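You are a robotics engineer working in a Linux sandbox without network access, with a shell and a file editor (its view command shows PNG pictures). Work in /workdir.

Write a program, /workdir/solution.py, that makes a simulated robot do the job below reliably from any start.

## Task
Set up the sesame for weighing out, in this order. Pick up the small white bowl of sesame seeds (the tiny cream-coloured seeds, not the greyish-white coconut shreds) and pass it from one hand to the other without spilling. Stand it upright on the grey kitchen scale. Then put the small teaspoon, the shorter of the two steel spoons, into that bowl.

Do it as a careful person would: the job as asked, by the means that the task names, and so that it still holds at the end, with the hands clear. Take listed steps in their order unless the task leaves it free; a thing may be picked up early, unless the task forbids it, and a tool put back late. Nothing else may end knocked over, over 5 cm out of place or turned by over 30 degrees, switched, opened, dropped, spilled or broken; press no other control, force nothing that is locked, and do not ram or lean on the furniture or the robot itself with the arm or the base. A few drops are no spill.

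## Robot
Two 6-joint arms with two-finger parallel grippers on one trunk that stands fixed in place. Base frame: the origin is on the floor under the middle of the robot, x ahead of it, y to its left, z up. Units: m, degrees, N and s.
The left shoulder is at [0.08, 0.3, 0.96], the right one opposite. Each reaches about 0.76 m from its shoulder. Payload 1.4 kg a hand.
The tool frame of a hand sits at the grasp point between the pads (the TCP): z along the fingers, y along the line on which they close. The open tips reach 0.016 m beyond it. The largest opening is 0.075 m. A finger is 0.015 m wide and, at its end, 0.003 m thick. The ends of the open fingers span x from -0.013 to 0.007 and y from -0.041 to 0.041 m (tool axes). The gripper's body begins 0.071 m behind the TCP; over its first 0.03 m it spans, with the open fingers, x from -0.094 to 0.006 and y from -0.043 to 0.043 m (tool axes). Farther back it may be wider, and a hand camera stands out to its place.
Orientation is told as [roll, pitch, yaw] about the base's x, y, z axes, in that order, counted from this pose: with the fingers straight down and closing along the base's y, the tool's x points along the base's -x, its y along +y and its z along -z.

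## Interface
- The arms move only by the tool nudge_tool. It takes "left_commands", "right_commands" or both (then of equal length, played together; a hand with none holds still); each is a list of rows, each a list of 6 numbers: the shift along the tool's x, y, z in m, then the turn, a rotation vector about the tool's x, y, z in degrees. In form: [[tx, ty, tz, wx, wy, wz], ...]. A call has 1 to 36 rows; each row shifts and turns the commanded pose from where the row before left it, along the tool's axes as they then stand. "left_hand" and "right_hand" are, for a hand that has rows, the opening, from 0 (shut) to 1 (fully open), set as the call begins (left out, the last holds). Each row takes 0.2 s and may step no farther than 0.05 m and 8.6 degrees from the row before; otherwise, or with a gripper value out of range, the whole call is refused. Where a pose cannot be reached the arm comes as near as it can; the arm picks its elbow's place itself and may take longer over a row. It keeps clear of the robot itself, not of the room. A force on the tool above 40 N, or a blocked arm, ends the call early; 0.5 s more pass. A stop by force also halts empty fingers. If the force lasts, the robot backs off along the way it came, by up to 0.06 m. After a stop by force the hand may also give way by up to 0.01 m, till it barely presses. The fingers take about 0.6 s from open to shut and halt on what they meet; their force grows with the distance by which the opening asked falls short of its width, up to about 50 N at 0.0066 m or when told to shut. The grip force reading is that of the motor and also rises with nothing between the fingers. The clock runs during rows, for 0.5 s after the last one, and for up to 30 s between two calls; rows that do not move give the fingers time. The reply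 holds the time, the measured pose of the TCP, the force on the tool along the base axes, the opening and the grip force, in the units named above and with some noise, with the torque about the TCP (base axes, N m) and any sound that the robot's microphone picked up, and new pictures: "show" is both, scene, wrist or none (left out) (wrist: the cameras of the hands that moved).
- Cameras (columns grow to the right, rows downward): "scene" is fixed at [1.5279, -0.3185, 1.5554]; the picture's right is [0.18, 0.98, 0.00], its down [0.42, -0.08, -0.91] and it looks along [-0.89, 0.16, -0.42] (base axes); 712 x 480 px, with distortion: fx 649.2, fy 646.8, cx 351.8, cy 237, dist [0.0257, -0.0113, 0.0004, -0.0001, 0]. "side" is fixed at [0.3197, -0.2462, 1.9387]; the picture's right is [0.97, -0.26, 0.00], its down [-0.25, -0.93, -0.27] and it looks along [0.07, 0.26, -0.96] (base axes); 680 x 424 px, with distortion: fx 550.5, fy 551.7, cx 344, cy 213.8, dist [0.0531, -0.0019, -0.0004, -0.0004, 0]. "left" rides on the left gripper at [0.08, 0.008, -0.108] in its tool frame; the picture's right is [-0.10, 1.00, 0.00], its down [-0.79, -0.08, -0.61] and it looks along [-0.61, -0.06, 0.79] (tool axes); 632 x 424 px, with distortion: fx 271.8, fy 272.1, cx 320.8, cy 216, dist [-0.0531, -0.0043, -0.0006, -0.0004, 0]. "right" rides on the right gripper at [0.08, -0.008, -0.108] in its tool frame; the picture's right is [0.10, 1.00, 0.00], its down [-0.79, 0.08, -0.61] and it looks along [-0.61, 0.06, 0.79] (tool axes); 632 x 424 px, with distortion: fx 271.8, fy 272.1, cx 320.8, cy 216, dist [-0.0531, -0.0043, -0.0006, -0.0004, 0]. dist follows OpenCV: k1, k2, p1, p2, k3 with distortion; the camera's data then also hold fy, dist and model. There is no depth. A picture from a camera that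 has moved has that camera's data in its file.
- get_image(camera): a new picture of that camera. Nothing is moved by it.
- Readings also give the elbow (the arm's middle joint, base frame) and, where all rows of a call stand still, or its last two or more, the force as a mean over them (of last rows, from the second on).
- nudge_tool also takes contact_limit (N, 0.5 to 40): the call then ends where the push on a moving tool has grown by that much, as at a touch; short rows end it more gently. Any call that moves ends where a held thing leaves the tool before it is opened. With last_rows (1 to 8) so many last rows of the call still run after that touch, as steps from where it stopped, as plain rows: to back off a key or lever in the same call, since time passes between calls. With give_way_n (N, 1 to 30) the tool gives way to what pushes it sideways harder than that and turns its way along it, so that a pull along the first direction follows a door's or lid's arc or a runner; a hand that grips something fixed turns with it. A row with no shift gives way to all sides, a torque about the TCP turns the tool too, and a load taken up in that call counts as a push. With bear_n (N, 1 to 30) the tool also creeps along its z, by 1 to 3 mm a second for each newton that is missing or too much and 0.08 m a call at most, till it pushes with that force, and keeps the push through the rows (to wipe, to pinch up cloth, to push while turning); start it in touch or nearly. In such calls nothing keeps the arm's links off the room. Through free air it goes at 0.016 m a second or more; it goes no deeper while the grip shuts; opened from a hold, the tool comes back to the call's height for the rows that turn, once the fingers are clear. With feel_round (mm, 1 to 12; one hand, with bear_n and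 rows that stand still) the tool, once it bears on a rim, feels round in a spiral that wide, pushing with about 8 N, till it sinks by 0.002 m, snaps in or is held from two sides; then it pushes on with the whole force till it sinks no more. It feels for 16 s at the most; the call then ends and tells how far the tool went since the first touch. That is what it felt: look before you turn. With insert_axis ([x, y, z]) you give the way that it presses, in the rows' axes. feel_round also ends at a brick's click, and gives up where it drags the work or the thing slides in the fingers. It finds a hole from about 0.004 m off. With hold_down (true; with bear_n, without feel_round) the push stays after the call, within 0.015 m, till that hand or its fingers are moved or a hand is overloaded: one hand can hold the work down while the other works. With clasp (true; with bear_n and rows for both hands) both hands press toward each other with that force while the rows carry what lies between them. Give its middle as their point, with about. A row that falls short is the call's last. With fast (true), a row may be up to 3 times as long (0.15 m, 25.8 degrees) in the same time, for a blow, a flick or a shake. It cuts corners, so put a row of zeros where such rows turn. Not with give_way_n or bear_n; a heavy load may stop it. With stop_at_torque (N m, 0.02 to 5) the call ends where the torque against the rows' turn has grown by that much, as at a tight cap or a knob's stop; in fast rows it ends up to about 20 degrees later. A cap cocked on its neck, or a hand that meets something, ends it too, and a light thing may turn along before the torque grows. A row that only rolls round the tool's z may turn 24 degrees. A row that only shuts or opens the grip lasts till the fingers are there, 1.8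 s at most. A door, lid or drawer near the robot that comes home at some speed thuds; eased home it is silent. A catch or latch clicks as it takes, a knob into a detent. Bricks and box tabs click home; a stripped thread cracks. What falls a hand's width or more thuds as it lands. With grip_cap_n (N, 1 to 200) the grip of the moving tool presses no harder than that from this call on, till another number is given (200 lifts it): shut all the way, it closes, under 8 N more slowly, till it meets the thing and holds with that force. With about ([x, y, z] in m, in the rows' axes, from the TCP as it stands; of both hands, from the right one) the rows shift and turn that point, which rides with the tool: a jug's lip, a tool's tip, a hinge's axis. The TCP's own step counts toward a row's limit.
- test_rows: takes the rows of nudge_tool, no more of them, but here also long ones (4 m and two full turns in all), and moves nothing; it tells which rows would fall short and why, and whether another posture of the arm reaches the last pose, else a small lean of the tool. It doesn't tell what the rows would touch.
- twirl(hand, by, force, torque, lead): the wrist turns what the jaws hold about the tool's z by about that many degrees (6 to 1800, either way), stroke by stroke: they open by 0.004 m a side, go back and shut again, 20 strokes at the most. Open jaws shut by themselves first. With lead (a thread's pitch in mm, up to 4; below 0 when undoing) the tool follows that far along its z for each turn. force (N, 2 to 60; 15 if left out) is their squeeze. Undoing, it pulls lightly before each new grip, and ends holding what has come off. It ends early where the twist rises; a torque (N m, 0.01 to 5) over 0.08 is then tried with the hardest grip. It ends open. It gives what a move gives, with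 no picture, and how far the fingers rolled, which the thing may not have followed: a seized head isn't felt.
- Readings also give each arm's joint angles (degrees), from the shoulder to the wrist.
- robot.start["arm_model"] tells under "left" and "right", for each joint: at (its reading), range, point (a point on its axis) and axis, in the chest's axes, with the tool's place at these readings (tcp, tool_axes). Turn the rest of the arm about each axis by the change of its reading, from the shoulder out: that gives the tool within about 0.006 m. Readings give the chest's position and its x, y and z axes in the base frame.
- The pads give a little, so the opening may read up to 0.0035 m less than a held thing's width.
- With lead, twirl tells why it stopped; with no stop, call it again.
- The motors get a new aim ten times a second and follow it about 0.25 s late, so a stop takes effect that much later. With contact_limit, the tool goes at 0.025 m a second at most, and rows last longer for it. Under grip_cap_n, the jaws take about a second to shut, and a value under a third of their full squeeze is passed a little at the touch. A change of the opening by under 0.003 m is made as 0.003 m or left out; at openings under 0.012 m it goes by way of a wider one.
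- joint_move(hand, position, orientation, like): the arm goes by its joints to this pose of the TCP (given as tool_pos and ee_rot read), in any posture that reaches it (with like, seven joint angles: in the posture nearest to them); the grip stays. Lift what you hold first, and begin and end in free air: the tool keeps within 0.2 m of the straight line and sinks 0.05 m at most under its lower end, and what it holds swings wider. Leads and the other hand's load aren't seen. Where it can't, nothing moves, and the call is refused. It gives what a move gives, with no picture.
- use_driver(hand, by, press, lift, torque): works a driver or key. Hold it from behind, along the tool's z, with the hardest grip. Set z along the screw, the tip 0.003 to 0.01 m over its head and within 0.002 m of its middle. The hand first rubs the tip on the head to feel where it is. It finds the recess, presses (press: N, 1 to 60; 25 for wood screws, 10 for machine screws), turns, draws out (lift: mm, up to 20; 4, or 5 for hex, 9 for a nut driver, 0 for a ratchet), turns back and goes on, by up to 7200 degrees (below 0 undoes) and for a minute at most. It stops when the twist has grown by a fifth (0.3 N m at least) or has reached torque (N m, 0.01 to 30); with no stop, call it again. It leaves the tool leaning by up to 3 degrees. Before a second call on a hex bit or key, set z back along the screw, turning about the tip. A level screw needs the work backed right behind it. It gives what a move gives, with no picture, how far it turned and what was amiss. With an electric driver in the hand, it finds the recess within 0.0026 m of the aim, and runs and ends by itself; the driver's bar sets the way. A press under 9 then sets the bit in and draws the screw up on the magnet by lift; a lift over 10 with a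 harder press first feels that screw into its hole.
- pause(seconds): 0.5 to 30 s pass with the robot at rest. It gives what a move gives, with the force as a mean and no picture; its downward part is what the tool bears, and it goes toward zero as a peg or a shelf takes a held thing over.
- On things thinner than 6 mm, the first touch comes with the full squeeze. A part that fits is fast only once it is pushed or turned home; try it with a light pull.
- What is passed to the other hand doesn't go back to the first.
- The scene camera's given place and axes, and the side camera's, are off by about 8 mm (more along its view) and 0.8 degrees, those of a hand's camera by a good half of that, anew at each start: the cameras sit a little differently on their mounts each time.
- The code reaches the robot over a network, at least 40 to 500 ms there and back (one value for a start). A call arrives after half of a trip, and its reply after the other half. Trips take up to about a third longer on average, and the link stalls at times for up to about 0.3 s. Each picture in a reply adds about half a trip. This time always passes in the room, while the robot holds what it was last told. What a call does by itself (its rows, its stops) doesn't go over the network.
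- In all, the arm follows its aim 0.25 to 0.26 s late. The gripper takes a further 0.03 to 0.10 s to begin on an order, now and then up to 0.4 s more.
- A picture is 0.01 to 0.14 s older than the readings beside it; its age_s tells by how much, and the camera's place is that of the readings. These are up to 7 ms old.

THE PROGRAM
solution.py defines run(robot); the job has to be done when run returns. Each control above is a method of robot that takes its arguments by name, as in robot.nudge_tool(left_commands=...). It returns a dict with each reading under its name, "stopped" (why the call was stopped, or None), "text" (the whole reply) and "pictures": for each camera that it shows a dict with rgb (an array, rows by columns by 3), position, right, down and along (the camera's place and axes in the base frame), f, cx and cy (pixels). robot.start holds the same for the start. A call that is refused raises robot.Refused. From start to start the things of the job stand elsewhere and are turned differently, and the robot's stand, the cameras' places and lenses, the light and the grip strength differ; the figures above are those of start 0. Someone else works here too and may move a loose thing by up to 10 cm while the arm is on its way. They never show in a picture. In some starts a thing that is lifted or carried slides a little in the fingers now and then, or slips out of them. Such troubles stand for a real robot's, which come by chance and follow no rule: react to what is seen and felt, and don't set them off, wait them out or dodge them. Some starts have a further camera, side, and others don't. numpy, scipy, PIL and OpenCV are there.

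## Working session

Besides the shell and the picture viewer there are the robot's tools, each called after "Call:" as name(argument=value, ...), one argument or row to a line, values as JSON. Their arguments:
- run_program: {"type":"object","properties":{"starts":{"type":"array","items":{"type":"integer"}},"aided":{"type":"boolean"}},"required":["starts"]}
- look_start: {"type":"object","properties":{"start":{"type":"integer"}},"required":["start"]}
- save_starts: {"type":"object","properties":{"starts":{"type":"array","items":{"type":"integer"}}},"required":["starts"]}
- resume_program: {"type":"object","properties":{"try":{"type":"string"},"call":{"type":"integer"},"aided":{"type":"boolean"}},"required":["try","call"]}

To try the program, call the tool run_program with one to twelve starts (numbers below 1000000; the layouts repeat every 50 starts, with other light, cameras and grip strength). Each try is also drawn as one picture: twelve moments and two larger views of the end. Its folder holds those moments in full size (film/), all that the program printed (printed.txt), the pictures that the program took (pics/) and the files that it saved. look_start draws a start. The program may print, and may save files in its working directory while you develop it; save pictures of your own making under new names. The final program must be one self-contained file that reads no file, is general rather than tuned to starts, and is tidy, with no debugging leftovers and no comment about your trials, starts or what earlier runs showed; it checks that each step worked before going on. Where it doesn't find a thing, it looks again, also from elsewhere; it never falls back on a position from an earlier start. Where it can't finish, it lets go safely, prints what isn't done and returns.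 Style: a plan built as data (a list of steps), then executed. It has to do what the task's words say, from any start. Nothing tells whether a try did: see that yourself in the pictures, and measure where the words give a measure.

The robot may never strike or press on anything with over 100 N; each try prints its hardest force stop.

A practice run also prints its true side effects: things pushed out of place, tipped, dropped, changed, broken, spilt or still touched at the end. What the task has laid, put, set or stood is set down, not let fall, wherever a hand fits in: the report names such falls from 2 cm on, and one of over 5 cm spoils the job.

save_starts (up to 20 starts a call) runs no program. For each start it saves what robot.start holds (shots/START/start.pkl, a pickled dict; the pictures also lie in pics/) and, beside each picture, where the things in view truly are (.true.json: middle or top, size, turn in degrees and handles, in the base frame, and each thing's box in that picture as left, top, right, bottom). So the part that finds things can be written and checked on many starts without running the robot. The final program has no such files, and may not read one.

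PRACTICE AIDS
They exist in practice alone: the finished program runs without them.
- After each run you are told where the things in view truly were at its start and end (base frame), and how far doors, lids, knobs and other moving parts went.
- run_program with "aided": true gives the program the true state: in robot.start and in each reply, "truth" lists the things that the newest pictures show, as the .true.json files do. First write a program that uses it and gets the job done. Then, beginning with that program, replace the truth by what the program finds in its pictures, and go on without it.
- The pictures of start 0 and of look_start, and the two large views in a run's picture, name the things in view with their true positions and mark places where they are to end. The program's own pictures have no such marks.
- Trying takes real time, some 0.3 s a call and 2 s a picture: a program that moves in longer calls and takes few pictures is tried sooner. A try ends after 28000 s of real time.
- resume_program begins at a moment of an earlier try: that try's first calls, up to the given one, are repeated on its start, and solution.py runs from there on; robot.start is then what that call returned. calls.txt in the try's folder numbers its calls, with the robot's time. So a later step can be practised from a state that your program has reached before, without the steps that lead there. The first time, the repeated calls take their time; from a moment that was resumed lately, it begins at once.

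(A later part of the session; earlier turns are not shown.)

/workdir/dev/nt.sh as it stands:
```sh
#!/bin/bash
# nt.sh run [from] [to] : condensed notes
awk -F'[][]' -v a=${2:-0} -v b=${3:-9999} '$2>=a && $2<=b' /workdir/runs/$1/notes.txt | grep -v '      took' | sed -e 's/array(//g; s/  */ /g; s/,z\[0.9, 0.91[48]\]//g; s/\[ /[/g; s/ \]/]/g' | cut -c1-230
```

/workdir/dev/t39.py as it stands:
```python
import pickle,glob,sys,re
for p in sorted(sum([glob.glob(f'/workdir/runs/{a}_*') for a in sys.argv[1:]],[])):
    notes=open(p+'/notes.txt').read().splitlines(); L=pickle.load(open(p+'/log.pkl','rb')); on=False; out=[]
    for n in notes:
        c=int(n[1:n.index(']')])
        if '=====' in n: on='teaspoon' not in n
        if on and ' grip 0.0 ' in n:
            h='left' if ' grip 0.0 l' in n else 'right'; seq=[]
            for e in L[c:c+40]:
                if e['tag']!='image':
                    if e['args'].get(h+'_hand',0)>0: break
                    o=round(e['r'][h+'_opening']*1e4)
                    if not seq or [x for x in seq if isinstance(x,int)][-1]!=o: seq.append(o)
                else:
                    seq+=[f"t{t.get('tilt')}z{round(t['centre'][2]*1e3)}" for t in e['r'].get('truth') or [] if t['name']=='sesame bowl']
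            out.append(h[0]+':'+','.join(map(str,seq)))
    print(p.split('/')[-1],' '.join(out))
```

Call:
run_program(
  starts=[82,125,113,100,102,103,105,109,111,114,117,122],
  aided=true,
)

```text
start 82: the program crashed; ended at 697 s after 225 calls; force stops 0; side effects: sesame bowl is still touched; picture: runs/029_start82/film.png
truly, at the start (base frame, m): sesame bowl middle [0.687, 0.014, 0.925], turned -90.0 degrees; kitchen scale middle [0.457, -0.211, 0.909], turned -106.0 degrees; teaspoon middle [0.504, 0.098, 0.907], turned 62.0 degrees; kitchen scale tare button middle [0.359, -0.241, 0.919], slid to -0.0 (shut 0.0, open 0.002); right island unit drawer middle [0.602, -0.55, 0.779], slid to 0.0 (shut 0.0, open 0.475); walnut piece middle [0.654, 0.136, 0.93], turned -79.0 degrees; walnut piece middle [0.674, 0.154, 0.929], turned -87.0 degrees; walnut piece middle [0.682, 0.169, 0.932], turned -64.0 degrees; walnut half middle [0.664, 0.119, 0.93], turned -99.0 degrees; walnut half middle [0.677, 0.133, 0.933], turned -91.0 degrees; walnut piece middle [0.692, 0.166, 0.925], turned -88.0 degrees; walnut piece middle [0.693, 0.156, 0.927], turned -65.0 degrees; walnut piece middle [0.672, 0.099, 0.927], turned -66.0 degrees; hob plus key middle [0.684, -0.54, 0.906], slid to -0.0 (shut 0.0, open 0.002); walnut bowl middle [0.694, 0.129, 0.925], turned -90.0 degrees; walnut half middle [0.687, 0.11, 0.932], turned -99.0 degrees
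truly, at the end (base frame, m): sesame bowl middle [0.461, -0.21, 0.971], turned -168.0 degrees; kitchen scale middle [0.457, -0.211, 0.909], turned -106.0 degrees; teaspoon middle [0.504, 0.098, 0.907], turned 62.0 degrees; kitchen scale tare button middle [0.359, -0.241, 0.919], slid to -0.0 (shut 0.0, open 0.002); hob power key middle [0.684, -0.46, 0.906], slid to -0.0 (shut 0.0, open 0.002); coconut bowl middle [0.744, -0.091, 0.925], turned -83.0 degrees; walnut piece middle [0.672, 0.099, 0.927], turned -66.0 degrees; walnut piece middle [0.682, 0.094, 0.926], turned -89.0 degrees; walnut half middle [0.664, 0.119, 0.93], turned -99.0 degrees; walnut piece middle [0.692, 0.094, 0.929], turned -79.0 degrees; walnut piece middle [0.705, 0.09, 0.935], turned -109.0 degrees; walnut half middle [0.687, 0.11, 0.932], turned -99.0 degrees; walnut piece middle [0.654, 0.136, 0.93], turned -79.0 degrees; walnut piece middle [0.707, 0.1, 0.935], turned -76.0 degrees; walnut half middle [0.677, 0.133, 0.933], turned -91.0 degrees; walnut piece middle [0.722, 0.097, 0.937], turned -81.0 degrees
truly, parts that move: kitchen scale tare button slides from 0 (shut) to 2 (open) mm: -0 at the start, -0 to -0 on the way, -0 at the end; right island unit drawer slides from 0 (shut) to 475 (open) mm: 0 at the start, 0 to 0 on the way, 0 at the end; hob plus key slides from 0 (shut) to 2 (open) mm: -0 at the start, -0 to -0 on the way, -0 at the end; hob one zone key slides from 0 (shut) to 2 (open) mm: -0 at the start, -0 to -0 on the way, -0 at the end; hob power key slides from 0 (shut) to 2 (open) mm: -0 at the start, -0 to -0 on the way, -0 at the end; hob minus key slides from 0 (shut) to 2 (open) mm: -0 at the start, -0 to -0 on the way, -0 at the end
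Could not stand the bowl on the scale: the scale is not where it was.
Could not stand the bowl on the scale: the scale is not where it was.
Could not stand the bowl on the scale: the scale is not where it was.
Could not stand the bowl on the scale: the scale is not where it was.
Could not stand the bowl on the scale: the scale is not where it was.
Could not stand the bowl on the scale: the scale is not where it was.
Could not stand the bowl on the scale: the scale is not where it was.
Could not stand the bowl on the scale: the scale is not where it was.
Could not stand the bowl on the scale: the scale is not where it was.
Could not stand the bowl on the scale: the scale is not where it was.
Timeout (0:40:00)!
Thread 0x00007fa3546d0780 (most recent call first):
  File "solution.py", line 1651 in nudge_tool
  File "solution.py", line 302 in send
  File "solution.py", line 294 in play
  File "solution.py", line 1069 in travel
  File "solution.py", line 1660 in g
  File "solution.py", line 1111 in watch
  File "solution.py", line 1384 in stand_bowl
  File "solution.py", line 1686 in g
  File "solution.py", line 1620 in run
  File "solution.py", line 1694 in run
  File "<frozen runpy>", line 88 in _run_code
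  File "<frozen runpy>", line 203 in _run_module_as_main

start 125: the program ran to its end; ended at 364 s after 135 calls; force stops 0; side effects: none; picture: runs/029_start125/film.png
truly, at the start (base frame, m): sesame bowl middle [0.687, 0.064, 0.925], turned -90.0 degrees; kitchen scale middle [0.43, -0.143, 0.909], turned 89.0 degrees; teaspoon middle [0.458, 0.018, 0.907], turned 156.0 degrees; kitchen scale tare button middle [0.517, -0.089, 0.919], slid to -0.0 (shut 0.0, open 0.002); walnut piece middle [0.654, 0.186, 0.93], turned -79.0 degrees; right island unit drawer middle [0.602, -0.5, 0.779], slid to 0.0 (shut 0.0, open 0.475); walnut piece middle [0.66, 0.187, 0.926], turned -87.0 degrees; walnut piece middle [0.674, 0.204, 0.929], turned -87.0 degrees; walnut half middle [0.664, 0.169, 0.93], turned -99.0 degrees; walnut half middle [0.67, 0.186, 0.922], turned 44.0 degrees; walnut piece middle [0.682, 0.219, 0.932], turned -64.0 degrees; walnut half middle [0.677, 0.183, 0.933], turned -91.0 degrees; walnut piece middle [0.682, 0.195, 0.918], turned 143.0 degrees; walnut half middle [0.681, 0.183, 0.911], turned -97.0 degrees; hob power key middle [0.684, -0.41, 0.906], slid to -0.0 (shut 0.0, open 0.002); walnut piece middle [0.672, 0.149, 0.927], turned -66.0 degrees
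truly, at the end (base frame, m): sesame bowl middle [0.431, -0.146, 0.943], turned -117.0 degrees; kitchen scale middle [0.43, -0.143, 0.909], turned 89.0 degrees; teaspoon middle [0.463, -0.17, 0.966], turned 144.0 degrees; hob power key middle [0.684, -0.41, 0.906], slid to -0.0 (shut 0.0, open 0.002); hob minus key middle [0.684, -0.45, 0.906], slid to -0.0 (shut 0.0, open 0.002); kitchen scale tare button middle [0.517, -0.089, 0.919], slid to -0.0 (shut 0.0, open 0.002); walnut piece middle [0.654, 0.186, 0.93], turned -79.0 degrees; walnut piece middle [0.674, 0.204, 0.929], turned -87.0 degrees; walnut piece middle [0.682, 0.219, 0.932], turned -64.0 degrees; walnut piece middle [0.66, 0.187, 0.926], turned -87.0 degrees; hob plus key middle [0.684, -0.49, 0.906], slid to -0.0 (shut 0.0, open 0.002); walnut half middle [0.664, 0.169, 0.93], turned -99.0 degrees; walnut half middle [0.67, 0.186, 0.922], turned 44.0 degrees; walnut half middle [0.677, 0.183, 0.933], turned -91.0 degrees; walnut piece middle [0.692, 0.216, 0.925], turned -88.0 degrees; walnut piece middle [0.693, 0.206, 0.927], turned -65.0 degrees
truly, parts that move: kitchen scale tare button slides from 0 (shut) to 2 (open) mm: -0 at the start, -0 to -0 on the way, -0 at the end; right island unit drawer slides from 0 (shut) to 475 (open) mm: 0 at the start, 0 to 0 on the way, 0 at the end; hob power key slides from 0 (shut) to 2 (open) mm: -0 at the start, -0 to -0 on the way, -0 at the end; hob minus key slides from 0 (shut) to 2 (open) mm: -0 at the start, -0 to -0 on the way, -0 at the end; hob plus key slides from 0 (shut) to 2 (open) mm: -0 at the start, -0 to -0 on the way, -0 at the end
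STOPPED 95 stopped in row 9 (left hand): the held thing left the tool; the commanded pose is now the measured one
Could not pick up the teaspoon: the left arm was stopped: stopped in row 9 (left hand): the held thing left the tool; the commanded pose is now the measured one.
Done: the sesame bowl stands on the scale with the teaspoon in it.

start 113: the program ran to its end; ended at 283 s after 105 calls; force stops 0; side effects: none; picture: runs/029_start113/film.png
truly, at the start (base frame, m): sesame bowl middle [0.687, 0.114, 0.925], turned -90.0 degrees; kitchen scale middle [0.492, -0.141, 0.909], turned 50.0 degrees; teaspoon middle [0.421, 0.208, 0.907], turned 135.0 degrees; kitchen scale tare button middle [0.593, -0.155, 0.919], slid to -0.0 (shut 0.0, open 0.002); right island unit drawer middle [0.602, -0.45, 0.779], slid to 0.0 (shut 0.0, open 0.475); walnut piece middle [0.654, 0.236, 0.93], turned -79.0 degrees; walnut half middle [0.664, 0.219, 0.93], turned -99.0 degrees; walnut half middle [0.67, 0.236, 0.922], turned 44.0 degrees; walnut piece middle [0.674, 0.254, 0.929], turned -87.0 degrees; walnut half middle [0.677, 0.233, 0.933], turned -91.0 degrees; walnut half middle [0.681, 0.233, 0.911], turned -97.0 degrees; walnut piece middle [0.682, 0.269, 0.932], turned -64.0 degrees; walnut piece middle [0.672, 0.199, 0.927], turned -66.0 degrees; walnut piece middle [0.682, 0.245, 0.918], turned 143.0 degrees; hob power key middle [0.684, -0.36, 0.906], slid to -0.0 (shut 0.0, open 0.002); walnut piece middle [0.693, 0.256, 0.927], turned -65.0 degrees
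truly, at the end (base frame, m): sesame bowl middle [0.494, -0.14, 0.943], turned -170.0 degrees; kitchen scale middle [0.492, -0.141, 0.909], turned 50.0 degrees; teaspoon middle [0.525, -0.154, 0.966], turned 156.0 degrees; walnut piece middle [0.654, 0.236, 0.93], turned -79.0 degrees; walnut piece middle [0.674, 0.254, 0.929], turned -87.0 degrees; walnut piece middle [0.682, 0.269, 0.932], turned -64.0 degrees; walnut half middle [0.664, 0.219, 0.93], turned -99.0 degrees; walnut half middle [0.677, 0.233, 0.933], turned -91.0 degrees; walnut half middle [0.67, 0.236, 0.922], turned 44.0 degrees; walnut piece middle [0.692, 0.266, 0.925], turned -88.0 degrees; walnut piece middle [0.693, 0.256, 0.927], turned -65.0 degrees; walnut piece middle [0.682, 0.245, 0.918], turned 143.0 degrees; walnut piece middle [0.672, 0.199, 0.927], turned -66.0 degrees; walnut half middle [0.681, 0.233, 0.911], turned -97.0 degrees; walnut half middle [0.687, 0.21, 0.932], turned -99.0 degrees; hob minus key middle [0.684, -0.4, 0.906], slid to -0.0 (shut 0.0, open 0.002)
truly, parts that move: kitchen scale tare button slides from 0 (shut) to 2 (open) mm: -0 at the start, -0 to -0 on the way, -0 at the end; right island unit drawer slides from 0 (shut) to 475 (open) mm: 0 at the start, 0 to 0 on the way, 0 at the end; hob power key slides from 0 (shut) to 2 (open) mm: -0 at the start, -0 to -0 on the way, -0 at the end; hob minus key slides from 0 (shut) to 2 (open) mm: -0 at the start, -0 to -0 on the way, -0 at the end; hob plus key slides from 0 (shut) to 2 (open) mm: -0 at the start, -0 to -0 on the way, -0 at the end; hob one zone key slides from 0 (shut) to 2 (open) mm: -0 at the start, -0 to -0 on the way, -0 at the end
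Done: the sesame bowl stands on the scale with the teaspoon in it.

start 100: the program ran to its end; ended at 272 s after 110 calls; force stops 0; side effects: none; picture: runs/029_start100/film.png
truly, at the start (base frame, m): sesame bowl middle [0.637, 0.064, 0.925], turned -90.0 degrees; kitchen scale middle [0.408, -0.19, 0.909], turned -155.0 degrees; teaspoon middle [0.47, 0.172, 0.907], turned 142.0 degrees; walnut piece middle [0.604, 0.186, 0.93], turned -79.0 degrees; walnut piece middle [0.624, 0.204, 0.929], turned -87.0 degrees; walnut half middle [0.614, 0.169, 0.93], turned -99.0 degrees; walnut piece middle [0.632, 0.219, 0.932], turned -64.0 degrees; kitchen scale tare button middle [0.322, -0.135, 0.919], slid to -0.0 (shut 0.0, open 0.002); walnut half middle [0.627, 0.183, 0.933], turned -91.0 degrees; walnut piece middle [0.643, 0.206, 0.927], turned -65.0 degrees; walnut piece middle [0.622, 0.149, 0.927], turned -66.0 degrees; walnut half middle [0.637, 0.16, 0.932], turned -99.0 degrees; walnut bowl middle [0.644, 0.179, 0.925], turned -90.0 degrees; walnut piece middle [0.649, 0.182, 0.929], turned -97.0 degrees; walnut piece middle [0.632, 0.144, 0.926], turned -89.0 degrees; walnut piece middle [0.658, 0.205, 0.927], turned -91.0 degrees
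truly, at the end (base frame, m): sesame bowl middle [0.406, -0.192, 0.943], turned -105.0 degrees; kitchen scale middle [0.408, -0.19, 0.909], turned -155.0 degrees; teaspoon middle [0.428, -0.209, 0.966], turned 140.0 degrees; kitchen scale tare button middle [0.322, -0.135, 0.919], slid to -0.0 (shut 0.0, open 0.002); hob power key middle [0.634, -0.41, 0.906], slid to -0.0 (shut 0.0, open 0.002); hob minus key middle [0.634, -0.45, 0.906], slid to -0.0 (shut 0.0, open 0.002); hob plus key middle [0.634, -0.49, 0.906], slid to -0.0 (shut 0.0, open 0.002); walnut piece middle [0.604, 0.186, 0.93], turned -79.0 degrees; walnut piece middle [0.632, 0.219, 0.932], turned -63.0 degrees; walnut piece middle [0.624, 0.204, 0.929], turned -87.0 degrees; hob one zone key middle [0.634, -0.55, 0.906], slid to -0.0 (shut 0.0, open 0.002); walnut half middle [0.627, 0.183, 0.933], turned -91.0 degrees; walnut half middle [0.614, 0.169, 0.93], turned -99.0 degrees; walnut piece middle [0.643, 0.206, 0.927], turned -65.0 degrees; walnut piece middle [0.662, 0.215, 0.928], turned -43.0 degrees; walnut piece middle [0.658, 0.205, 0.927], turned -91.0 degrees
truly, parts that move: kitchen scale tare button slides from 0 (shut) to 2 (open) mm: -0 at the start, -0 to -0 on the way, -0 at the end; hob power key slides from 0 (shut) to 2 (open) mm: -0 at the start, -0 to -0 on the way, -0 at the end; hob minus key slides from 0 (shut) to 2 (open) mm: -0 at the start, -0 to -0 on the way, -0 at the end; hob plus key slides from 0 (shut) to 2 (open) mm: -0 at the start, -0 to -0 on the way, -0 at the end; hob one zone key slides from 0 (shut) to 2 (open) mm: -0 at the start, -0 to -0 on the way, -0 at the end; hob two zone key slides from 0 (shut) to 2 (open) mm: -0 at the start, -0 to -0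 on the way, -0 at the end; right island unit drawer slides from 0 (shut) to 475 (open) mm: 0 at the start, 0 to 0 on the way, 0 at the end; hob three zone key slides from 0 (shut) to 2 (open) mm: -0 at the start, -0 to -0 on the way, -0 at the end
Done: the sesame bowl stands on the scale with the teaspoon in it.

start 102: the program ran to its end; ended at 400 s after 147 calls; force stops 0; side effects: none; picture: runs/029_start102/film.png
truly, at the start (base frame, m): sesame bowl middle [0.687, -0.086, 0.925], turned -90.0 degrees; kitchen scale middle [0.445, -0.339, 0.909], turned 179.0 degrees; teaspoon middle [0.572, -0.033, 0.907], turned -104.0 degrees; kitchen scale tare button middle [0.392, -0.252, 0.919], slid to -0.0 (shut 0.0, open 0.002); top left island unit drawer middle [0.602, 0.55, 0.779], slid to 0.0 (shut 0.0, open 0.475); middle island cupboard door middle [0.404, -0.05, 0.51], turned to 0.0 degrees (shut 0.0, open 108.0); walnut piece middle [0.654, 0.036, 0.93], turned -79.0 degrees; walnut piece middle [0.674, 0.054, 0.929], turned -87.0 degrees; walnut piece middle [0.682, 0.069, 0.932], turned -64.0 degrees; walnut piece middle [0.672, -0.001, 0.927], turned -66.0 degrees
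truly, at the end (base frame, m): sesame bowl middle [0.443, -0.335, 0.943], turned -159.0 degrees; kitchen scale middle [0.445, -0.339, 0.909], turned 179.0 degrees; teaspoon middle [0.459, -0.309, 0.966], turned -127.0 degrees; kitchen scale tare button middle [0.392, -0.252, 0.919], slid to -0.0 (shut 0.0, open 0.002); hob power key middle [0.684, -0.56, 0.906], slid to -0.0 (shut 0.0, open 0.002); hob minus key middle [0.684, -0.6, 0.906], slid to -0.0 (shut 0.0, open 0.002)
truly, parts that move: kitchen scale tare button slides from 0 (shut) to 2 (open) mm: -0 at the start, -0 to -0 on the way, -0 at the end; top left island unit drawer slides from 0 (shut) to 475 (open) mm: 0 at the start, 0 to 0 on the way, 0 at the end; middle island cupboard door turns from 0 (shut) to 108 (open) degrees: 0 at the start, 0 to 0 on the way, 0 at the end; hob power key slides from 0 (shut) to 2 (open) mm: -0 at the start, -0 to -0 on the way, -0 at the end; hob minus key slides from 0 (shut) to 2 (open) mm: -0 at the start, -0 to -0 on the way, -0 at the end; hob plus key slides from 0 (shut) to 2 (open) mm: -0 at the start, -0 to -0 on the way, -0 at the end; right island unit drawer slides from 0 (shut) to 475 (open) mm: 0 at the start, 0 to 0 on the way, 0 at the end; hob one zone key slides from 0 (shut) to 2 (open) mm: -0 at the start, -0 to -0 on the way, -0 at the end
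Could not pick up the teaspoon: the teaspoon has moved.
STOPPED 135 stopped in row 10 (right hand): the held thing left the tool; the commanded pose is now the measured one
Could not put the teaspoon into the bowl: the right arm was stopped: stopped in row 10 (right hand): the held thing left the tool; the commanded pose is now the measured one.
Done: the sesame bowl stands on the scale with the teaspoon in it.

start 103: the program ran to its end; ended at 298 s after 115 calls; force stops 0; side effects: none; picture: runs/029_start103/film.png
truly, at the start (base frame, m): sesame bowl middle [0.687, -0.036, 0.925], turned -90.0 degrees; kitchen scale middle [0.441, -0.205, 0.909], turned -90.0 degrees; teaspoon middle [0.486, 0.118, 0.907], turned -82.0 degrees; kitchen scale tare button middle [0.355, -0.259, 0.919], slid to -0.0 (shut 0.0, open 0.002); right island unit drawer middle [0.602, -0.6, 0.779], slid to 0.0 (shut 0.0, open 0.475); walnut piece middle [0.654, 0.086, 0.93], turned -79.0 degrees; hob power key middle [0.684, -0.51, 0.906], slid to -0.0 (shut 0.0, open 0.002); walnut piece middle [0.674, 0.104, 0.929], turned -87.0 degrees; walnut piece middle [0.682, 0.119, 0.932], turned -64.0 degrees; walnut half middle [0.664, 0.069, 0.93], turned -99.0 degrees; walnut piece middle [0.692, 0.116, 0.925], turned -88.0 degrees; walnut half middle [0.677, 0.083, 0.933], turned -91.0 degrees; hob minus key middle [0.684, -0.55, 0.906], slid to -0.0 (shut 0.0, open 0.002); walnut piece middle [0.693, 0.106, 0.927], turned -65.0 degrees; top left island unit drawer middle [0.602, 0.6, 0.779], slid to 0.0 (shut 0.0, open 0.475); walnut piece middle [0.672, 0.049, 0.927], turned -66.0 degrees
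truly, at the end (base frame, m): sesame bowl middle [0.443, -0.203, 0.943], turned -21.0 degrees; kitchen scale middle [0.441, -0.205, 0.909], turned -90.0 degrees; teaspoon middle [0.47, -0.176, 0.965], turned -131.0 degrees; kitchen scale tare button middle [0.355, -0.259, 0.919], slid to -0.0 (shut 0.0, open 0.002); hob power key middle [0.684, -0.51, 0.906], slid to -0.0 (shut 0.0, open 0.002); hob minus key middle [0.684, -0.55, 0.906], slid to -0.0 (shut 0.0, open 0.002); hob plus key middle [0.684, -0.59, 0.906], slid to -0.0 (shut 0.0, open 0.002)
truly, parts that move: kitchen scale tare button slides from 0 (shut) to 2 (open) mm: -0 at the start, -0 to -0 on the way, -0 at the end; right island unit drawer slides from 0 (shut) to 475 (open) mm: 0 at the start, 0 to 0 on the way, 0 at the end; hob power key slides from 0 (shut) to 2 (open) mm: -0 at the start, -0 to -0 on the way, -0 at the end; hob minus key slides from 0 (shut) to 2 (open) mm: -0 at the start, -0 to -0 on the way, -0 at the end; top left island unit drawer slides from 0 (shut) to 475 (open) mm: 0 at the start, 0 to 0 on the way, 0 at the end; hob plus key slides from 0 (shut) to 2 (open) mm: -0 at the start, -0 to -0 on the way, -0 at the end
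Done: the sesame bowl stands on the scale with the teaspoon in it.

start 105: the program ran to its end; ended at 340 s after 129 calls; force stops 0; side effects: none; picture: runs/029_start105/film.png
truly, at the start (base frame, m): sesame bowl middle [0.687, 0.014, 0.925], turned -90.0 degrees; kitchen scale middle [0.463, -0.092, 0.909], turned 97.0 degrees; teaspoon middle [0.446, 0.129, 0.907], turned -95.0 degrees; kitchen scale tare button middle [0.542, -0.027, 0.919], slid to -0.0 (shut 0.0, open 0.002); walnut piece middle [0.654, 0.136, 0.93], turned -79.0 degrees; walnut piece middle [0.66, 0.137, 0.926], turned -87.0 degrees; walnut piece middle [0.674, 0.154, 0.929], turned -87.0 degrees; right island unit drawer middle [0.602, -0.55, 0.779], slid to 0.0 (shut 0.0, open 0.475); walnut piece middle [0.682, 0.169, 0.932], turned -64.0 degrees; walnut half middle [0.664, 0.119, 0.93], turned -99.0 degrees; walnut piece middle [0.682, 0.145, 0.918], turned 143.0 degrees; walnut half middle [0.677, 0.133, 0.933], turned -91.0 degrees; hob power key middle [0.684, -0.46, 0.906], slid to -0.0 (shut 0.0, open 0.002); walnut piece middle [0.692, 0.166, 0.925], turned -88.0 degrees; walnut piece middle [0.693, 0.156, 0.927], turned -65.0 degrees; walnut piece middle [0.672, 0.099, 0.927], turned -66.0 degrees
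truly, at the end (base frame, m): sesame bowl middle [0.466, -0.093, 0.943], turned -148.0 degrees; kitchen scale middle [0.463, -0.092, 0.909], turned 97.0 degrees; teaspoon middle [0.473, -0.055, 0.966], turned -103.0 degrees; hob power key middle [0.684, -0.46, 0.906], slid to -0.0 (shut 0.0, open 0.002); hob minus key middle [0.684, -0.5, 0.906], slid to -0.0 (shut 0.0, open 0.002); hob plus key middle [0.684, -0.54, 0.906], slid to -0.0 (shut 0.0, open 0.002); walnut piece middle [0.654, 0.136, 0.93], turned -79.0 degrees; walnut piece middle [0.682, 0.169, 0.932], turned -64.0 degrees; walnut piece middle [0.674, 0.154, 0.929], turned -87.0 degrees; walnut piece middle [0.66, 0.137, 0.926], turned -87.0 degrees; walnut piece middle [0.692, 0.166, 0.925], turned -88.0 degrees; walnut half middle [0.677, 0.133, 0.933], turned -91.0 degrees; walnut half middle [0.664, 0.119, 0.93], turned -99.0 degrees; hob one zone key middle [0.684, -0.6, 0.906], slid to -0.0 (shut 0.0, open 0.002); walnut piece middle [0.693, 0.156, 0.927], turned -65.0 degrees; kitchen scale tare button middle [0.542, -0.027, 0.919], slid to -0.0 (shut 0.0, open 0.002)
truly, parts that move: kitchen scale tare button slides from 0 (shut) to 2 (open) mm: -0 at the start, -0 to -0 on the way, -0 at the end; right island unit drawer slides from 0 (shut) to 475 (open) mm: 0 at the start, 0 to 0 on the way, 0 at the end; hob power key slides from 0 (shut) to 2 (open) mm: -0 at the start, -0 to -0 on the way, -0 at the end; hob minus key slides from 0 (shut) to 2 (open) mm: -0 at the start, -0 to -0 on the way, -0 at the end; hob plus key slides from 0 (shut) to 2 (open) mm: -0 at the start, -0 to -0 on the way, -0 at the end; hob one zone key slides from 0 (shut) to 2 (open) mm: -0 at the start, -0 to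 -0 on the way, -0 at the end
Could not pick up the teaspoon: the spoon is not where it was.
Done: the sesame bowl stands on the scale with the teaspoon in it.

start 109: the program ran to its end; ended at 334 s after 139 calls; force stops 0; side effects: none; picture: runs/029_start109/film.png
truly, at the start (base frame, m): sesame bowl middle [0.59, -0.051, 0.925], turned -60.0 degrees; kitchen scale middle [0.547, -0.241, 0.909], turned 87.0 degrees; teaspoon middle [0.558, 0.1, 0.907], turned -43.0 degrees; kitchen scale tare button middle [0.636, -0.191, 0.919], slid to -0.0 (shut 0.0, open 0.002); walnut piece middle [0.654, 0.136, 0.93], turned -79.0 degrees; walnut piece middle [0.66, 0.137, 0.926], turned -87.0 degrees; walnut piece middle [0.674, 0.154, 0.929], turned -87.0 degrees; walnut piece middle [0.682, 0.169, 0.932], turned -64.0 degrees; right island unit drawer middle [0.602, -0.55, 0.779], slid to 0.0 (shut 0.0, open 0.475); walnut half middle [0.664, 0.119, 0.93], turned -99.0 degrees; walnut half middle [0.677, 0.133, 0.933], turned -91.0 degrees; hob power key middle [0.684, -0.46, 0.906], slid to -0.0 (shut 0.0, open 0.002); walnut piece middle [0.692, 0.166, 0.925], turned -88.0 degrees; walnut piece middle [0.693, 0.156, 0.927], turned -65.0 degrees; walnut piece middle [0.672, 0.099, 0.927], turned -66.0 degrees; walnut bowl middle [0.694, 0.129, 0.925], turned -90.0 degrees
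truly, at the end (base frame, m): sesame bowl middle [0.545, -0.244, 0.943], turned -110.0 degrees; kitchen scale middle [0.547, -0.241, 0.909], turned 87.0 degrees; teaspoon middle [0.522, -0.208, 0.962], turned -38.0 degrees; kitchen scale tare button middle [0.636, -0.191, 0.919], slid to -0.0 (shut 0.0, open 0.002); hob power key middle [0.684, -0.46, 0.906], slid to -0.0 (shut 0.0, open 0.002); hob minus key middle [0.684, -0.5, 0.906], slid to -0.0 (shut 0.0, open 0.002); walnut piece middle [0.654, 0.136, 0.93], turned -79.0 degrees; walnut piece middle [0.682, 0.169, 0.932], turned -64.0 degrees; walnut piece middle [0.674, 0.154, 0.929], turned -87.0 degrees; hob plus key middle [0.684, -0.54, 0.906], slid to -0.0 (shut 0.0, open 0.002); walnut piece middle [0.66, 0.137, 0.926], turned -87.0 degrees; walnut piece middle [0.692, 0.166, 0.925], turned -88.0 degrees; walnut half middle [0.677, 0.133, 0.933], turned -91.0 degrees; walnut half middle [0.664, 0.119, 0.93], turned -99.0 degrees; walnut piece middle [0.693, 0.156, 0.927], turned -65.0 degrees; walnut piece middle [0.712, 0.165, 0.928], turned -44.0 degrees
truly, parts that move: kitchen scale tare button slides from 0 (shut) to 2 (open) mm: -0 at the start, -0 to -0 on the way, -0 at the end; right island unit drawer slides from 0 (shut) to 475 (open) mm: 0 at the start, 0 to 0 on the way, 0 at the end; hob power key slides from 0 (shut) to 2 (open) mm: -0 at the start, -0 to -0 on the way, -0 at the end; hob minus key slides from 0 (shut) to 2 (open) mm: -0 at the start, -0 to -0 on the way, -0 at the end; hob plus key slides from 0 (shut) to 2 (open) mm: -0 at the start, -0 to -0 on the way, -0 at the end; hob one zone key slides from 0 (shut) to 2 (open) mm: -0 at the start, -0 to -0 on the way, -0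 at the end
Could not put the teaspoon into the bowl: the bowl is out of this hand's reach.
Done: the sesame bowl stands on the scale with the teaspoon in it.

start 111: the program ran to its end; ended at 321 s after 127 calls; force stops 0; side effects: none; picture: runs/029_start111/film.png
truly, at the start (base frame, m): sesame bowl middle [0.687, 0.014, 0.925], turned -90.0 degrees; kitchen scale middle [0.512, -0.136, 0.909], turned -9.0 degrees; teaspoon middle [0.473, 0.153, 0.907], turned -130.0 degrees; kitchen scale tare button middle [0.552, -0.23, 0.919], slid to -0.0 (shut 0.0, open 0.002); walnut piece middle [0.654, 0.136, 0.93], turned -79.0 degrees; walnut piece middle [0.674, 0.154, 0.929], turned -87.0 degrees; walnut piece middle [0.682, 0.169, 0.932], turned -64.0 degrees; right island unit drawer middle [0.602, -0.55, 0.779], slid to 0.0 (shut 0.0, open 0.475); walnut half middle [0.664, 0.119, 0.93], turned -99.0 degrees; walnut half middle [0.677, 0.133, 0.933], turned -91.0 degrees; walnut piece middle [0.692, 0.166, 0.925], turned -88.0 degrees; walnut piece middle [0.693, 0.156, 0.927], turned -65.0 degrees; walnut piece middle [0.672, 0.099, 0.927], turned -66.0 degrees; walnut bowl middle [0.694, 0.129, 0.925], turned -90.0 degrees; walnut piece middle [0.708, 0.155, 0.927], turned -91.0 degrees; walnut half middle [0.687, 0.11, 0.932], turned -99.0 degrees
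truly, at the end (base frame, m): sesame bowl middle [0.51, -0.136, 0.943], turned -151.0 degrees; kitchen scale middle [0.512, -0.136, 0.909], turned -9.0 degrees; teaspoon middle [0.544, -0.146, 0.966], turned 157.0 degrees; kitchen scale tare button middle [0.552, -0.23, 0.919], slid to -0.0 (shut 0.0, open 0.002); hob power key middle [0.684, -0.46, 0.906], slid to -0.0 (shut 0.0, open 0.002); hob minus key middle [0.684, -0.5, 0.906], slid to -0.0 (shut 0.0, open 0.002); hob plus key middle [0.684, -0.54, 0.906], slid to -0.0 (shut 0.0, open 0.002); walnut piece middle [0.654, 0.136, 0.93], turned -79.0 degrees; walnut piece middle [0.682, 0.169, 0.932], turned -64.0 degrees; walnut piece middle [0.674, 0.154, 0.929], turned -87.0 degrees; walnut piece middle [0.692, 0.166, 0.925], turned -88.0 degrees; walnut half middle [0.677, 0.133, 0.933], turned -91.0 degrees; walnut half middle [0.664, 0.119, 0.93], turned -99.0 degrees; walnut piece middle [0.693, 0.156, 0.927], turned -65.0 degrees; right island unit drawer middle [0.602, -0.55, 0.779], slid to 0.0 (shut 0.0, open 0.475); walnut piece middle [0.712, 0.165, 0.928], turned -44.0 degrees
truly, parts that move: kitchen scale tare button slides from 0 (shut) to 2 (open) mm: -0 at the start, -0 to -0 on the way, -0 at the end; right island unit drawer slides from 0 (shut) to 475 (open) mm: 0 at the start, 0 to 0 on the way, 0 at the end; hob minus key slides from 0 (shut) to 2 (open) mm: -0 at the start, -0 to -0 on the way, -0 at the end; hob plus key slides from 0 (shut) to 2 (open) mm: -0 at the start, -0 to -0 on the way, -0 at the end; hob one zone key slides from 0 (shut) to 2 (open) mm: -0 at the start, -0 to -0 on the way, -0 at the end; hob power key slides from 0 (shut) to 2 (open) mm: -0 at the start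, -0 to -0 on the way, -0 at the end
Done: the sesame bowl stands on the scale with the teaspoon in it.

start 114: the program ran to its end; ended at 376 s after 133 calls; force stops 0; side effects: none; picture: runs/029_start114/film.png
truly, at the start (base frame, m): sesame bowl middle [0.637, 0.064, 0.925], turned -90.0 degrees; kitchen scale middle [0.374, -0.167, 0.909], turned 178.0 degrees; teaspoon middle [0.375, 0.189, 0.907], turned 173.0 degrees; walnut piece middle [0.604, 0.186, 0.93], turned -79.0 degrees; walnut piece middle [0.61, 0.187, 0.926], turned -87.0 degrees; walnut piece middle [0.624, 0.204, 0.929], turned -87.0 degrees; walnut half middle [0.614, 0.169, 0.93], turned -99.0 degrees; walnut piece middle [0.632, 0.219, 0.932], turned -64.0 degrees; walnut half middle [0.62, 0.186, 0.922], turned 44.0 degrees; walnut half middle [0.627, 0.183, 0.933], turned -91.0 degrees; walnut piece middle [0.632, 0.195, 0.918], turned 143.0 degrees; walnut piece middle [0.642, 0.216, 0.925], turned -88.0 degrees; walnut piece middle [0.643, 0.206, 0.927], turned -65.0 degrees; walnut half middle [0.631, 0.183, 0.911], turned -97.0 degrees; walnut piece middle [0.622, 0.149, 0.927], turned -66.0 degrees; walnut half middle [0.637, 0.16, 0.932], turned -99.0 degrees
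truly, at the end (base frame, m): sesame bowl middle [0.377, -0.167, 0.943], turned -100.0 degrees; kitchen scale middle [0.374, -0.167, 0.909], turned 178.0 degrees; teaspoon middle [0.388, -0.2, 0.965], turned 109.0 degrees; hob power key middle [0.634, -0.41, 0.906], slid to -0.0 (shut 0.0, open 0.002); hob minus key middle [0.634, -0.45, 0.906], slid to -0.0 (shut 0.0, open 0.002); hob plus key middle [0.634, -0.49, 0.906], slid to -0.0 (shut 0.0, open 0.002); walnut piece middle [0.604, 0.186, 0.93], turned -79.0 degrees; walnut piece middle [0.632, 0.219, 0.932], turned -64.0 degrees; walnut piece middle [0.624, 0.204, 0.929], turned -87.0 degrees; walnut piece middle [0.61, 0.187, 0.926], turned -87.0 degrees; kitchen scale tare button middle [0.321, -0.08, 0.919], slid to -0.0 (shut 0.0, open 0.002); walnut half middle [0.627, 0.183, 0.933], turned -91.0 degrees; walnut half middle [0.614, 0.169, 0.93], turned -99.0 degrees; walnut half middle [0.62, 0.186, 0.922], turned 44.0 degrees; walnut piece middle [0.642, 0.216, 0.925], turned -88.0 degrees; walnut piece middle [0.643, 0.206, 0.927], turned -65.0 degrees
truly, parts that move: hob power key slides from 0 (shut) to 2 (open) mm: -0 at the start, -0 to -0 on the way, -0 at the end; hob minus key slides from 0 (shut) to 2 (open) mm: -0 at the start, -0 to -0 on the way, -0 at the end; hob plus key slides from 0 (shut) to 2 (open) mm: -0 at the start, -0 to -0 on the way, -0 at the end; kitchen scale tare button slides from 0 (shut) to 2 (open) mm: -0 at the start, -0 to -0 on the way, -0 at the end; hob one zone key slides from 0 (shut) to 2 (open) mm: -0 at the start, -0 to -0 on the way, -0 at the end; hob two zone key slides from 0 (shut) to 2 (open) mm: -0 at the start, -0 to -0 on the way, -0 at the end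; hob three zone key slides from 0 (shut) to 2 (open) mm: -0 at the start, -0 to -0 on the way, -0 at the end
STOPPED 94 stopped in row 14 (left hand): the held thing left the tool; the commanded pose is now the measured one
Could not put the teaspoon into the bowl: the left arm was stopped: stopped in row 14 (left hand): the held thing left the tool; the commanded pose is now the measured one.
Done: the sesame bowl stands on the scale with the teaspoon in it.

start 117: the program ran to its end; ended at 347 s after 135 calls; force stops 0; side effects: none; picture: runs/029_start117/film.png
truly, at the start (base frame, m): sesame bowl middle [0.687, 0.014, 0.925], turned -90.0 degrees; kitchen scale middle [0.497, -0.218, 0.909], turned 120.0 degrees; teaspoon middle [0.487, 0.009, 0.907], turned 35.0 degrees; kitchen scale tare button middle [0.544, -0.127, 0.919], slid to -0.0 (shut 0.0, open 0.002); walnut piece middle [0.654, 0.136, 0.93], turned -79.0 degrees; walnut piece middle [0.66, 0.137, 0.926], turned -87.0 degrees; walnut piece middle [0.674, 0.154, 0.929], turned -87.0 degrees; right island unit drawer middle [0.602, -0.55, 0.779], slid to 0.0 (shut 0.0, open 0.475); walnut piece middle [0.682, 0.169, 0.932], turned -64.0 degrees; walnut half middle [0.664, 0.119, 0.93], turned -99.0 degrees; hob power key middle [0.684, -0.46, 0.906], slid to -0.0 (shut 0.0, open 0.002); walnut piece middle [0.682, 0.145, 0.918], turned 143.0 degrees; walnut half middle [0.677, 0.133, 0.933], turned -91.0 degrees; walnut piece middle [0.692, 0.166, 0.925], turned -88.0 degrees; walnut piece middle [0.693, 0.156, 0.927], turned -65.0 degrees; walnut piece middle [0.672, 0.099, 0.927], turned -66.0 degrees
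truly, at the end (base frame, m): sesame bowl middle [0.546, -0.151, 0.943], turned -150.0 degrees; kitchen scale middle [0.547, -0.156, 0.909], turned 122.0 degrees; teaspoon middle [0.534, -0.197, 0.966], turned 75.0 degrees; hob power key middle [0.684, -0.46, 0.906], slid to -0.0 (shut 0.0, open 0.002); hob minus key middle [0.684, -0.5, 0.906], slid to -0.0 (shut 0.0, open 0.002); hob plus key middle [0.684, -0.54, 0.906], slid to -0.0 (shut 0.0, open 0.002); kitchen scale tare button middle [0.591, -0.064, 0.919], slid to -0.0 (shut 0.0, open 0.002); walnut piece middle [0.654, 0.136, 0.93], turned -79.0 degrees; hob one zone key middle [0.684, -0.6, 0.906], slid to -0.0 (shut 0.0, open 0.002); walnut piece middle [0.682, 0.169, 0.932], turned -64.0 degrees; walnut piece middle [0.674, 0.154, 0.929], turned -87.0 degrees; walnut piece middle [0.66, 0.137, 0.926], turned -87.0 degrees; right island unit drawer middle [0.602, -0.55, 0.779], slid to 0.0 (shut 0.0, open 0.475); walnut piece middle [0.692, 0.166, 0.925], turned -88.0 degrees; walnut half middle [0.677, 0.133, 0.933], turned -91.0 degrees; walnut half middle [0.664, 0.119, 0.93], turned -99.0 degrees
truly, parts that move: kitchen scale tare button slides from 0 (shut) to 2 (open) mm: -0 at the start, -0 to -0 on the way, -0 at the end; right island unit drawer slides from 0 (shut) to 475 (open) mm: 0 at the start, 0 to 0 on the way, 0 at the end; hob power key slides from 0 (shut) to 2 (open) mm: -0 at the start, -0 to -0 on the way, -0 at the end; hob minus key slides from 0 (shut) to 2 (open) mm: -0 at the start, -0 to -0 on the way, -0 at the end; hob plus key slides from 0 (shut) to 2 (open) mm: -0 at the start, -0 to -0 on the way, -0 at the end; hob one zone key slides from 0 (shut) to 2 (open)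 mm: -0 at the start, -0 to -0 on the way, -0 at the end
Could not stand the bowl on the scale: the scale is not where it was.
Done: the sesame bowl stands on the scale with the teaspoon in it.

start 122: the program ran to its end; ended at 547 s after 231 calls; force stops 0; side effects: none; picture: runs/029_start122/film.png
truly, at the start (base frame, m): sesame bowl middle [0.687, 0.014, 0.925], turned -90.0 degrees; kitchen scale middle [0.49, -0.242, 0.909], turned 70.0 degrees; teaspoon middle [0.549, 0.105, 0.907], turned -79.0 degrees; kitchen scale tare button middle [0.59, -0.22, 0.919], slid to -0.0 (shut 0.0, open 0.002); walnut piece middle [0.654, 0.136, 0.93], turned -79.0 degrees; walnut piece middle [0.66, 0.137, 0.926], turned -87.0 degrees; walnut piece middle [0.674, 0.154, 0.929], turned -87.0 degrees; right island unit drawer middle [0.602, -0.55, 0.779], slid to 0.0 (shut 0.0, open 0.475); walnut piece middle [0.682, 0.169, 0.932], turned -64.0 degrees; walnut half middle [0.664, 0.119, 0.93], turned -99.0 degrees; walnut half middle [0.677, 0.133, 0.933], turned -91.0 degrees; hob power key middle [0.684, -0.46, 0.906], slid to -0.0 (shut 0.0, open 0.002); walnut piece middle [0.692, 0.166, 0.925], turned -88.0 degrees; walnut piece middle [0.693, 0.156, 0.927], turned -65.0 degrees; walnut piece middle [0.672, 0.099, 0.927], turned -66.0 degrees; walnut bowl middle [0.694, 0.129, 0.925], turned -90.0 degrees
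truly, at the end (base frame, m): sesame bowl middle [0.49, -0.243, 0.943], turned -169.0 degrees; kitchen scale middle [0.49, -0.242, 0.909], turned 70.0 degrees; teaspoon middle [0.498, -0.287, 0.966], turned 105.0 degrees; kitchen scale tare button middle [0.59, -0.22, 0.919], slid to -0.0 (shut 0.0, open 0.002); hob power key middle [0.684, -0.46, 0.906], slid to -0.0 (shut 0.0, open 0.002); hob minus key middle [0.684, -0.5, 0.906], slid to -0.0 (shut 0.0, open 0.002); hob plus key middle [0.684, -0.54, 0.906], slid to -0.0 (shut 0.0, open 0.002); walnut piece middle [0.654, 0.136, 0.93], turned -79.0 degrees; walnut piece middle [0.682, 0.169, 0.932], turned -64.0 degrees; walnut piece middle [0.674, 0.154, 0.929], turned -87.0 degrees; walnut piece middle [0.66, 0.137, 0.926], turned -87.0 degrees; hob one zone key middle [0.684, -0.6, 0.906], slid to -0.0 (shut 0.0, open 0.002); walnut piece middle [0.692, 0.166, 0.925], turned -88.0 degrees; walnut half middle [0.677, 0.133, 0.933], turned -91.0 degrees; right island unit drawer middle [0.602, -0.55, 0.779], slid to 0.0 (shut 0.0, open 0.475); walnut piece middle [0.693, 0.156, 0.927], turned -65.0 degrees
truly, parts that move: kitchen scale tare button slides from 0 (shut) to 2 (open) mm: -0 at the start, -0 to -0 on the way, -0 at the end; right island unit drawer slides from 0 (shut) to 475 (open) mm: 0 at the start, 0 to 0 on the way, 0 at the end; hob power key slides from 0 (shut) to 2 (open) mm: -0 at the start, -0 to -0 on the way, -0 at the end; hob minus key slides from 0 (shut) to 2 (open) mm: -0 at the start, -0 to -0 on the way, -0 at the end; hob plus key slides from 0 (shut) to 2 (open) mm: -0 at the start, -0 to -0 on the way, -0 at the end; hob one zone key slides from 0 (shut) to 2 (open) mm: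 -0 at the start, -0 to -0 on the way, -0 at the end
Could not put the teaspoon into the bowl: the bowl is out of this hand's reach.
Could not pick up the teaspoon: the teaspoon has moved.
Could not put the teaspoon into the bowl: the bowl is out of this hand's reach.
STOPPED 168 stopped in row 8 (right hand): the held thing left the tool; the commanded pose is now the measured one
Could not pick up the teaspoon: the right arm was stopped: stopped in row 8 (right hand): the held thing left the tool; the commanded pose is now the measured one.
STOPPED 191 stopped in row 24 (right hand): the held thing left the tool; the commanded pose is now the measured one
Could not put the teaspoon into the bowl: the right arm was stopped: stopped in row 24 (right hand): the held thing left the tool; the commanded pose is now the measured one.
Done: the sesame bowl stands on the scale with the teaspoon in it.
```

```bash
cd /workdir; ls runs/029_start82 runs/029_start82/pics | tr '\n' ' ' | cut -c1-1500; for r in 125 102 114 122; do echo; echo "== $r"; dev/nt.sh 029_start$r 0 | grep -E "STOPPED|grip 0.0 |grasp z|teaspoon t |bowl t " | awk -F'[][]' '$2>=75' | cut -c1-150; done; python dev/t39.py 029
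```

```text
runs/029_start82: calls.txt film film.png pics printed.txt solution.py  runs/029_start82/pics: 000_left.json 000_left.png 000_right.json 000_right.png 000_scene.json 000_scene.png 000_side.json 000_side.png 009_left.json 009_left.png 013_left.json 013_left.png 017_left.json 017_left.png 021_left.json 021_left.png 026_left.json 026_left.png 031_right.json 031_right.png 035_right.json 035_right.png 039_right.json 039_right.png 043_right.json 043_right.png 048_right.json 048_right.png 054_left.json 054_left.png 075_right.json 075_right.png 093_left.json 093_left.png 102_left.json 102_left.png 112_left.json 112_left.png 119_left.json 119_left.png 129_left.json 129_left.png 135_left.json 135_left.png 145_left.json 145_left.png 152_left.json 152_left.png 161_left.json 161_left.png 169_left.json 169_left.png 178_left.json 178_left.png 184_left.json 184_left.png 193_left.json 193_left.png 199_left.json 199_left.png 208_left.json 208_left.png 213_left.json 213_left.png 222_left.json 222_left.png 230_left.json 230_left.png 239_left.json 239_left.png 244_left.json 244_left.png 251_left.json 251_left.png 261_left.json 261_left.png 

== 125
[84] ===== pick up the teaspoon t 217.9
[94] grip 0.0 l p=[0.4704 0.0124 0.9182] q=[36 34 77 40 96 11] F=[1.9, -2.8, 3.9] o=0.0065
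[95] STOPPED stopped in row 9 (left hand): the held thing left the tool; the commanded pose is now the measured one
[99] ===== find the teaspoon t 252.4
[107] ===== pick up the teaspoon t 281.3
[116] grip 0.0 l p=[0.4767 0.013 0.9173] q=[36 36 74 41 95 9] F=[-0.4, 0.1, 1.7] o=0.0068
[118] ===== put the teaspoon into the bowl t 309.0

== 102
[85] grip 0.0 r p=[0.4766 -0.1011 0.9653] q=[15 31 74 53 66 21] F=[2.9, -0.5, -0.3] o=0.0053
[107] ===== pick up the teaspoon t 282.7
[115] ===== pick up the teaspoon t 309.5
[125] grip 0.0 r p=[0.4715 -0.0268 0.9174] q=[29 43 61 61 63 -59] F=[-1.3, -0.2, 1.2] o=0.0067
[127] ===== put the teaspoon into the bowl t 331.6
[135] STOPPED stopped in row 10 (right hand): the held thing left the tool; the commanded pose is now the measured one

== 114
[82] ===== pick up the teaspoon t 223.8
[91] grip 0.0 l p=[0.4019 0.1917 0.9178] q=[19 4 117 30 97 12] F=[-0.5, -0.7, 2.5] o=0.0069
[93] ===== put the teaspoon into the bowl t 254.5
[94] STOPPED stopped in row 14 (left hand): the held thing left the tool; the commanded pose is now the measured one
[98] ===== find the teaspoon t 266.6
[102] ===== pick up the teaspoon t 279.4
[111] grip 0.0 l p=[0.5042 0.0985 0.9174] q=[25 31 81 38 94 8] F=[-2.0, 0.2, 1.6] o=0.0064
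[113] ===== put the teaspoon into the bowl t 309.0

== 122
[93] ===== pick up the teaspoon t 224.7
[106] grip 0.0 l p=[0.5476 0.1149 0.9183] q=[21 43 60 56 79 -60] F=[2.5, -2.0, 3.3] o=0.0024
[108] ===== put the teaspoon into the bowl t 254.6
[124] ===== pick up the teaspoon t 284.9
[131] ===== pick up the teaspoon t 302.6
[141] grip 0.0 l p=[0.4753 0.0328 0.9175] q=[31 33 78 40 79 -18] F=[-3.0, 3.3, 0.5] o=0.0062
[143] ===== put the teaspoon into the bowl t 329.9
[155] ===== pick up the teaspoon t 353.4
[167] grip 0.0 r p=[0.4599 0.003 0.9186] q=[41 38 68 50 109 38] F=[4.6, 4.5, 0.6] o=0.0065
[168] STOPPED stopped in row 8 (right hand): the held thing left the tool; the commanded pose is now the measured one
[172] ===== find the teaspoon t 387.8
[176] ===== pick up the teaspoon t 400.7
[188] grip 0.0 r p=[0.4624 -0.0037 0.9178] q=[40 39 68 51 111 40] F=[-2.3, -2.5, 0.1] o=0.0059
[190] ===== put the teaspoon into the bowl t 426.4
[191] STOPPED stopped in row 24 (right hand): the held thing left the tool; the commanded pose is now the measured one
[195] ===== find the teaspoon t 439.0
[200] ===== pick up the teaspoon t 454.1
[209] grip 0.0 r p=[0.365 -0.1159 0.9172] q=[31 19 95 56 94 22] F=[-2.4, -3.0, -0.4] o=0.0062
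[211] ===== put the teaspoon into the bowl t 478.9
029_start100 l:63,t3z960 r:57,t8z970
029_start102 r:51 l:55,57,55,t2z961,t2z960 r:53,t8z969
029_start103 r:53,49,46,49,46,t1z964 l:56,53,t7z963
029_start105 l:62,t5z967,t1z964,54 r:77,75,t5z968
029_start109 l:58,t2z964,t1z964 r:58,t7z970
029_start111 l:67,60,t3z965,59,t3z965,58,59,58,t1z965,50 r:76,75,74,t4z971,73
029_start113 l:56,58,56,t2z961,58,56,58 r:52,54,52,t8z970
029_start114 l:60,57,60,57,t5z960,60,57,t1z962,60,57,60 r:60,57,t5z972
029_start117 l:65,63,t4z965,65,63,t0z963,65 r:56,53,t8z969,t8z971,51,t8z969,53
029_start122 l:67,62,43,41,t6z960,38,t3z966 r:62,57,t6z972
029_start125 l:57,t2z966 r:57,55,52,t8z972Traceback (most recent call last):
  File "/workdir/dev/t39.py", line 3, in <module>
    notes=open(p+'/notes.txt').read().splitlines(); L=pickle.load(open(p+'/log.pkl','rb')); on=False; out=[]
          ~~~~^^^^^^^^^^^^^^^^
FileNotFoundError: [Errno 2] No such file or directory: '/workdir/runs/029_start82/notes.txt'
```

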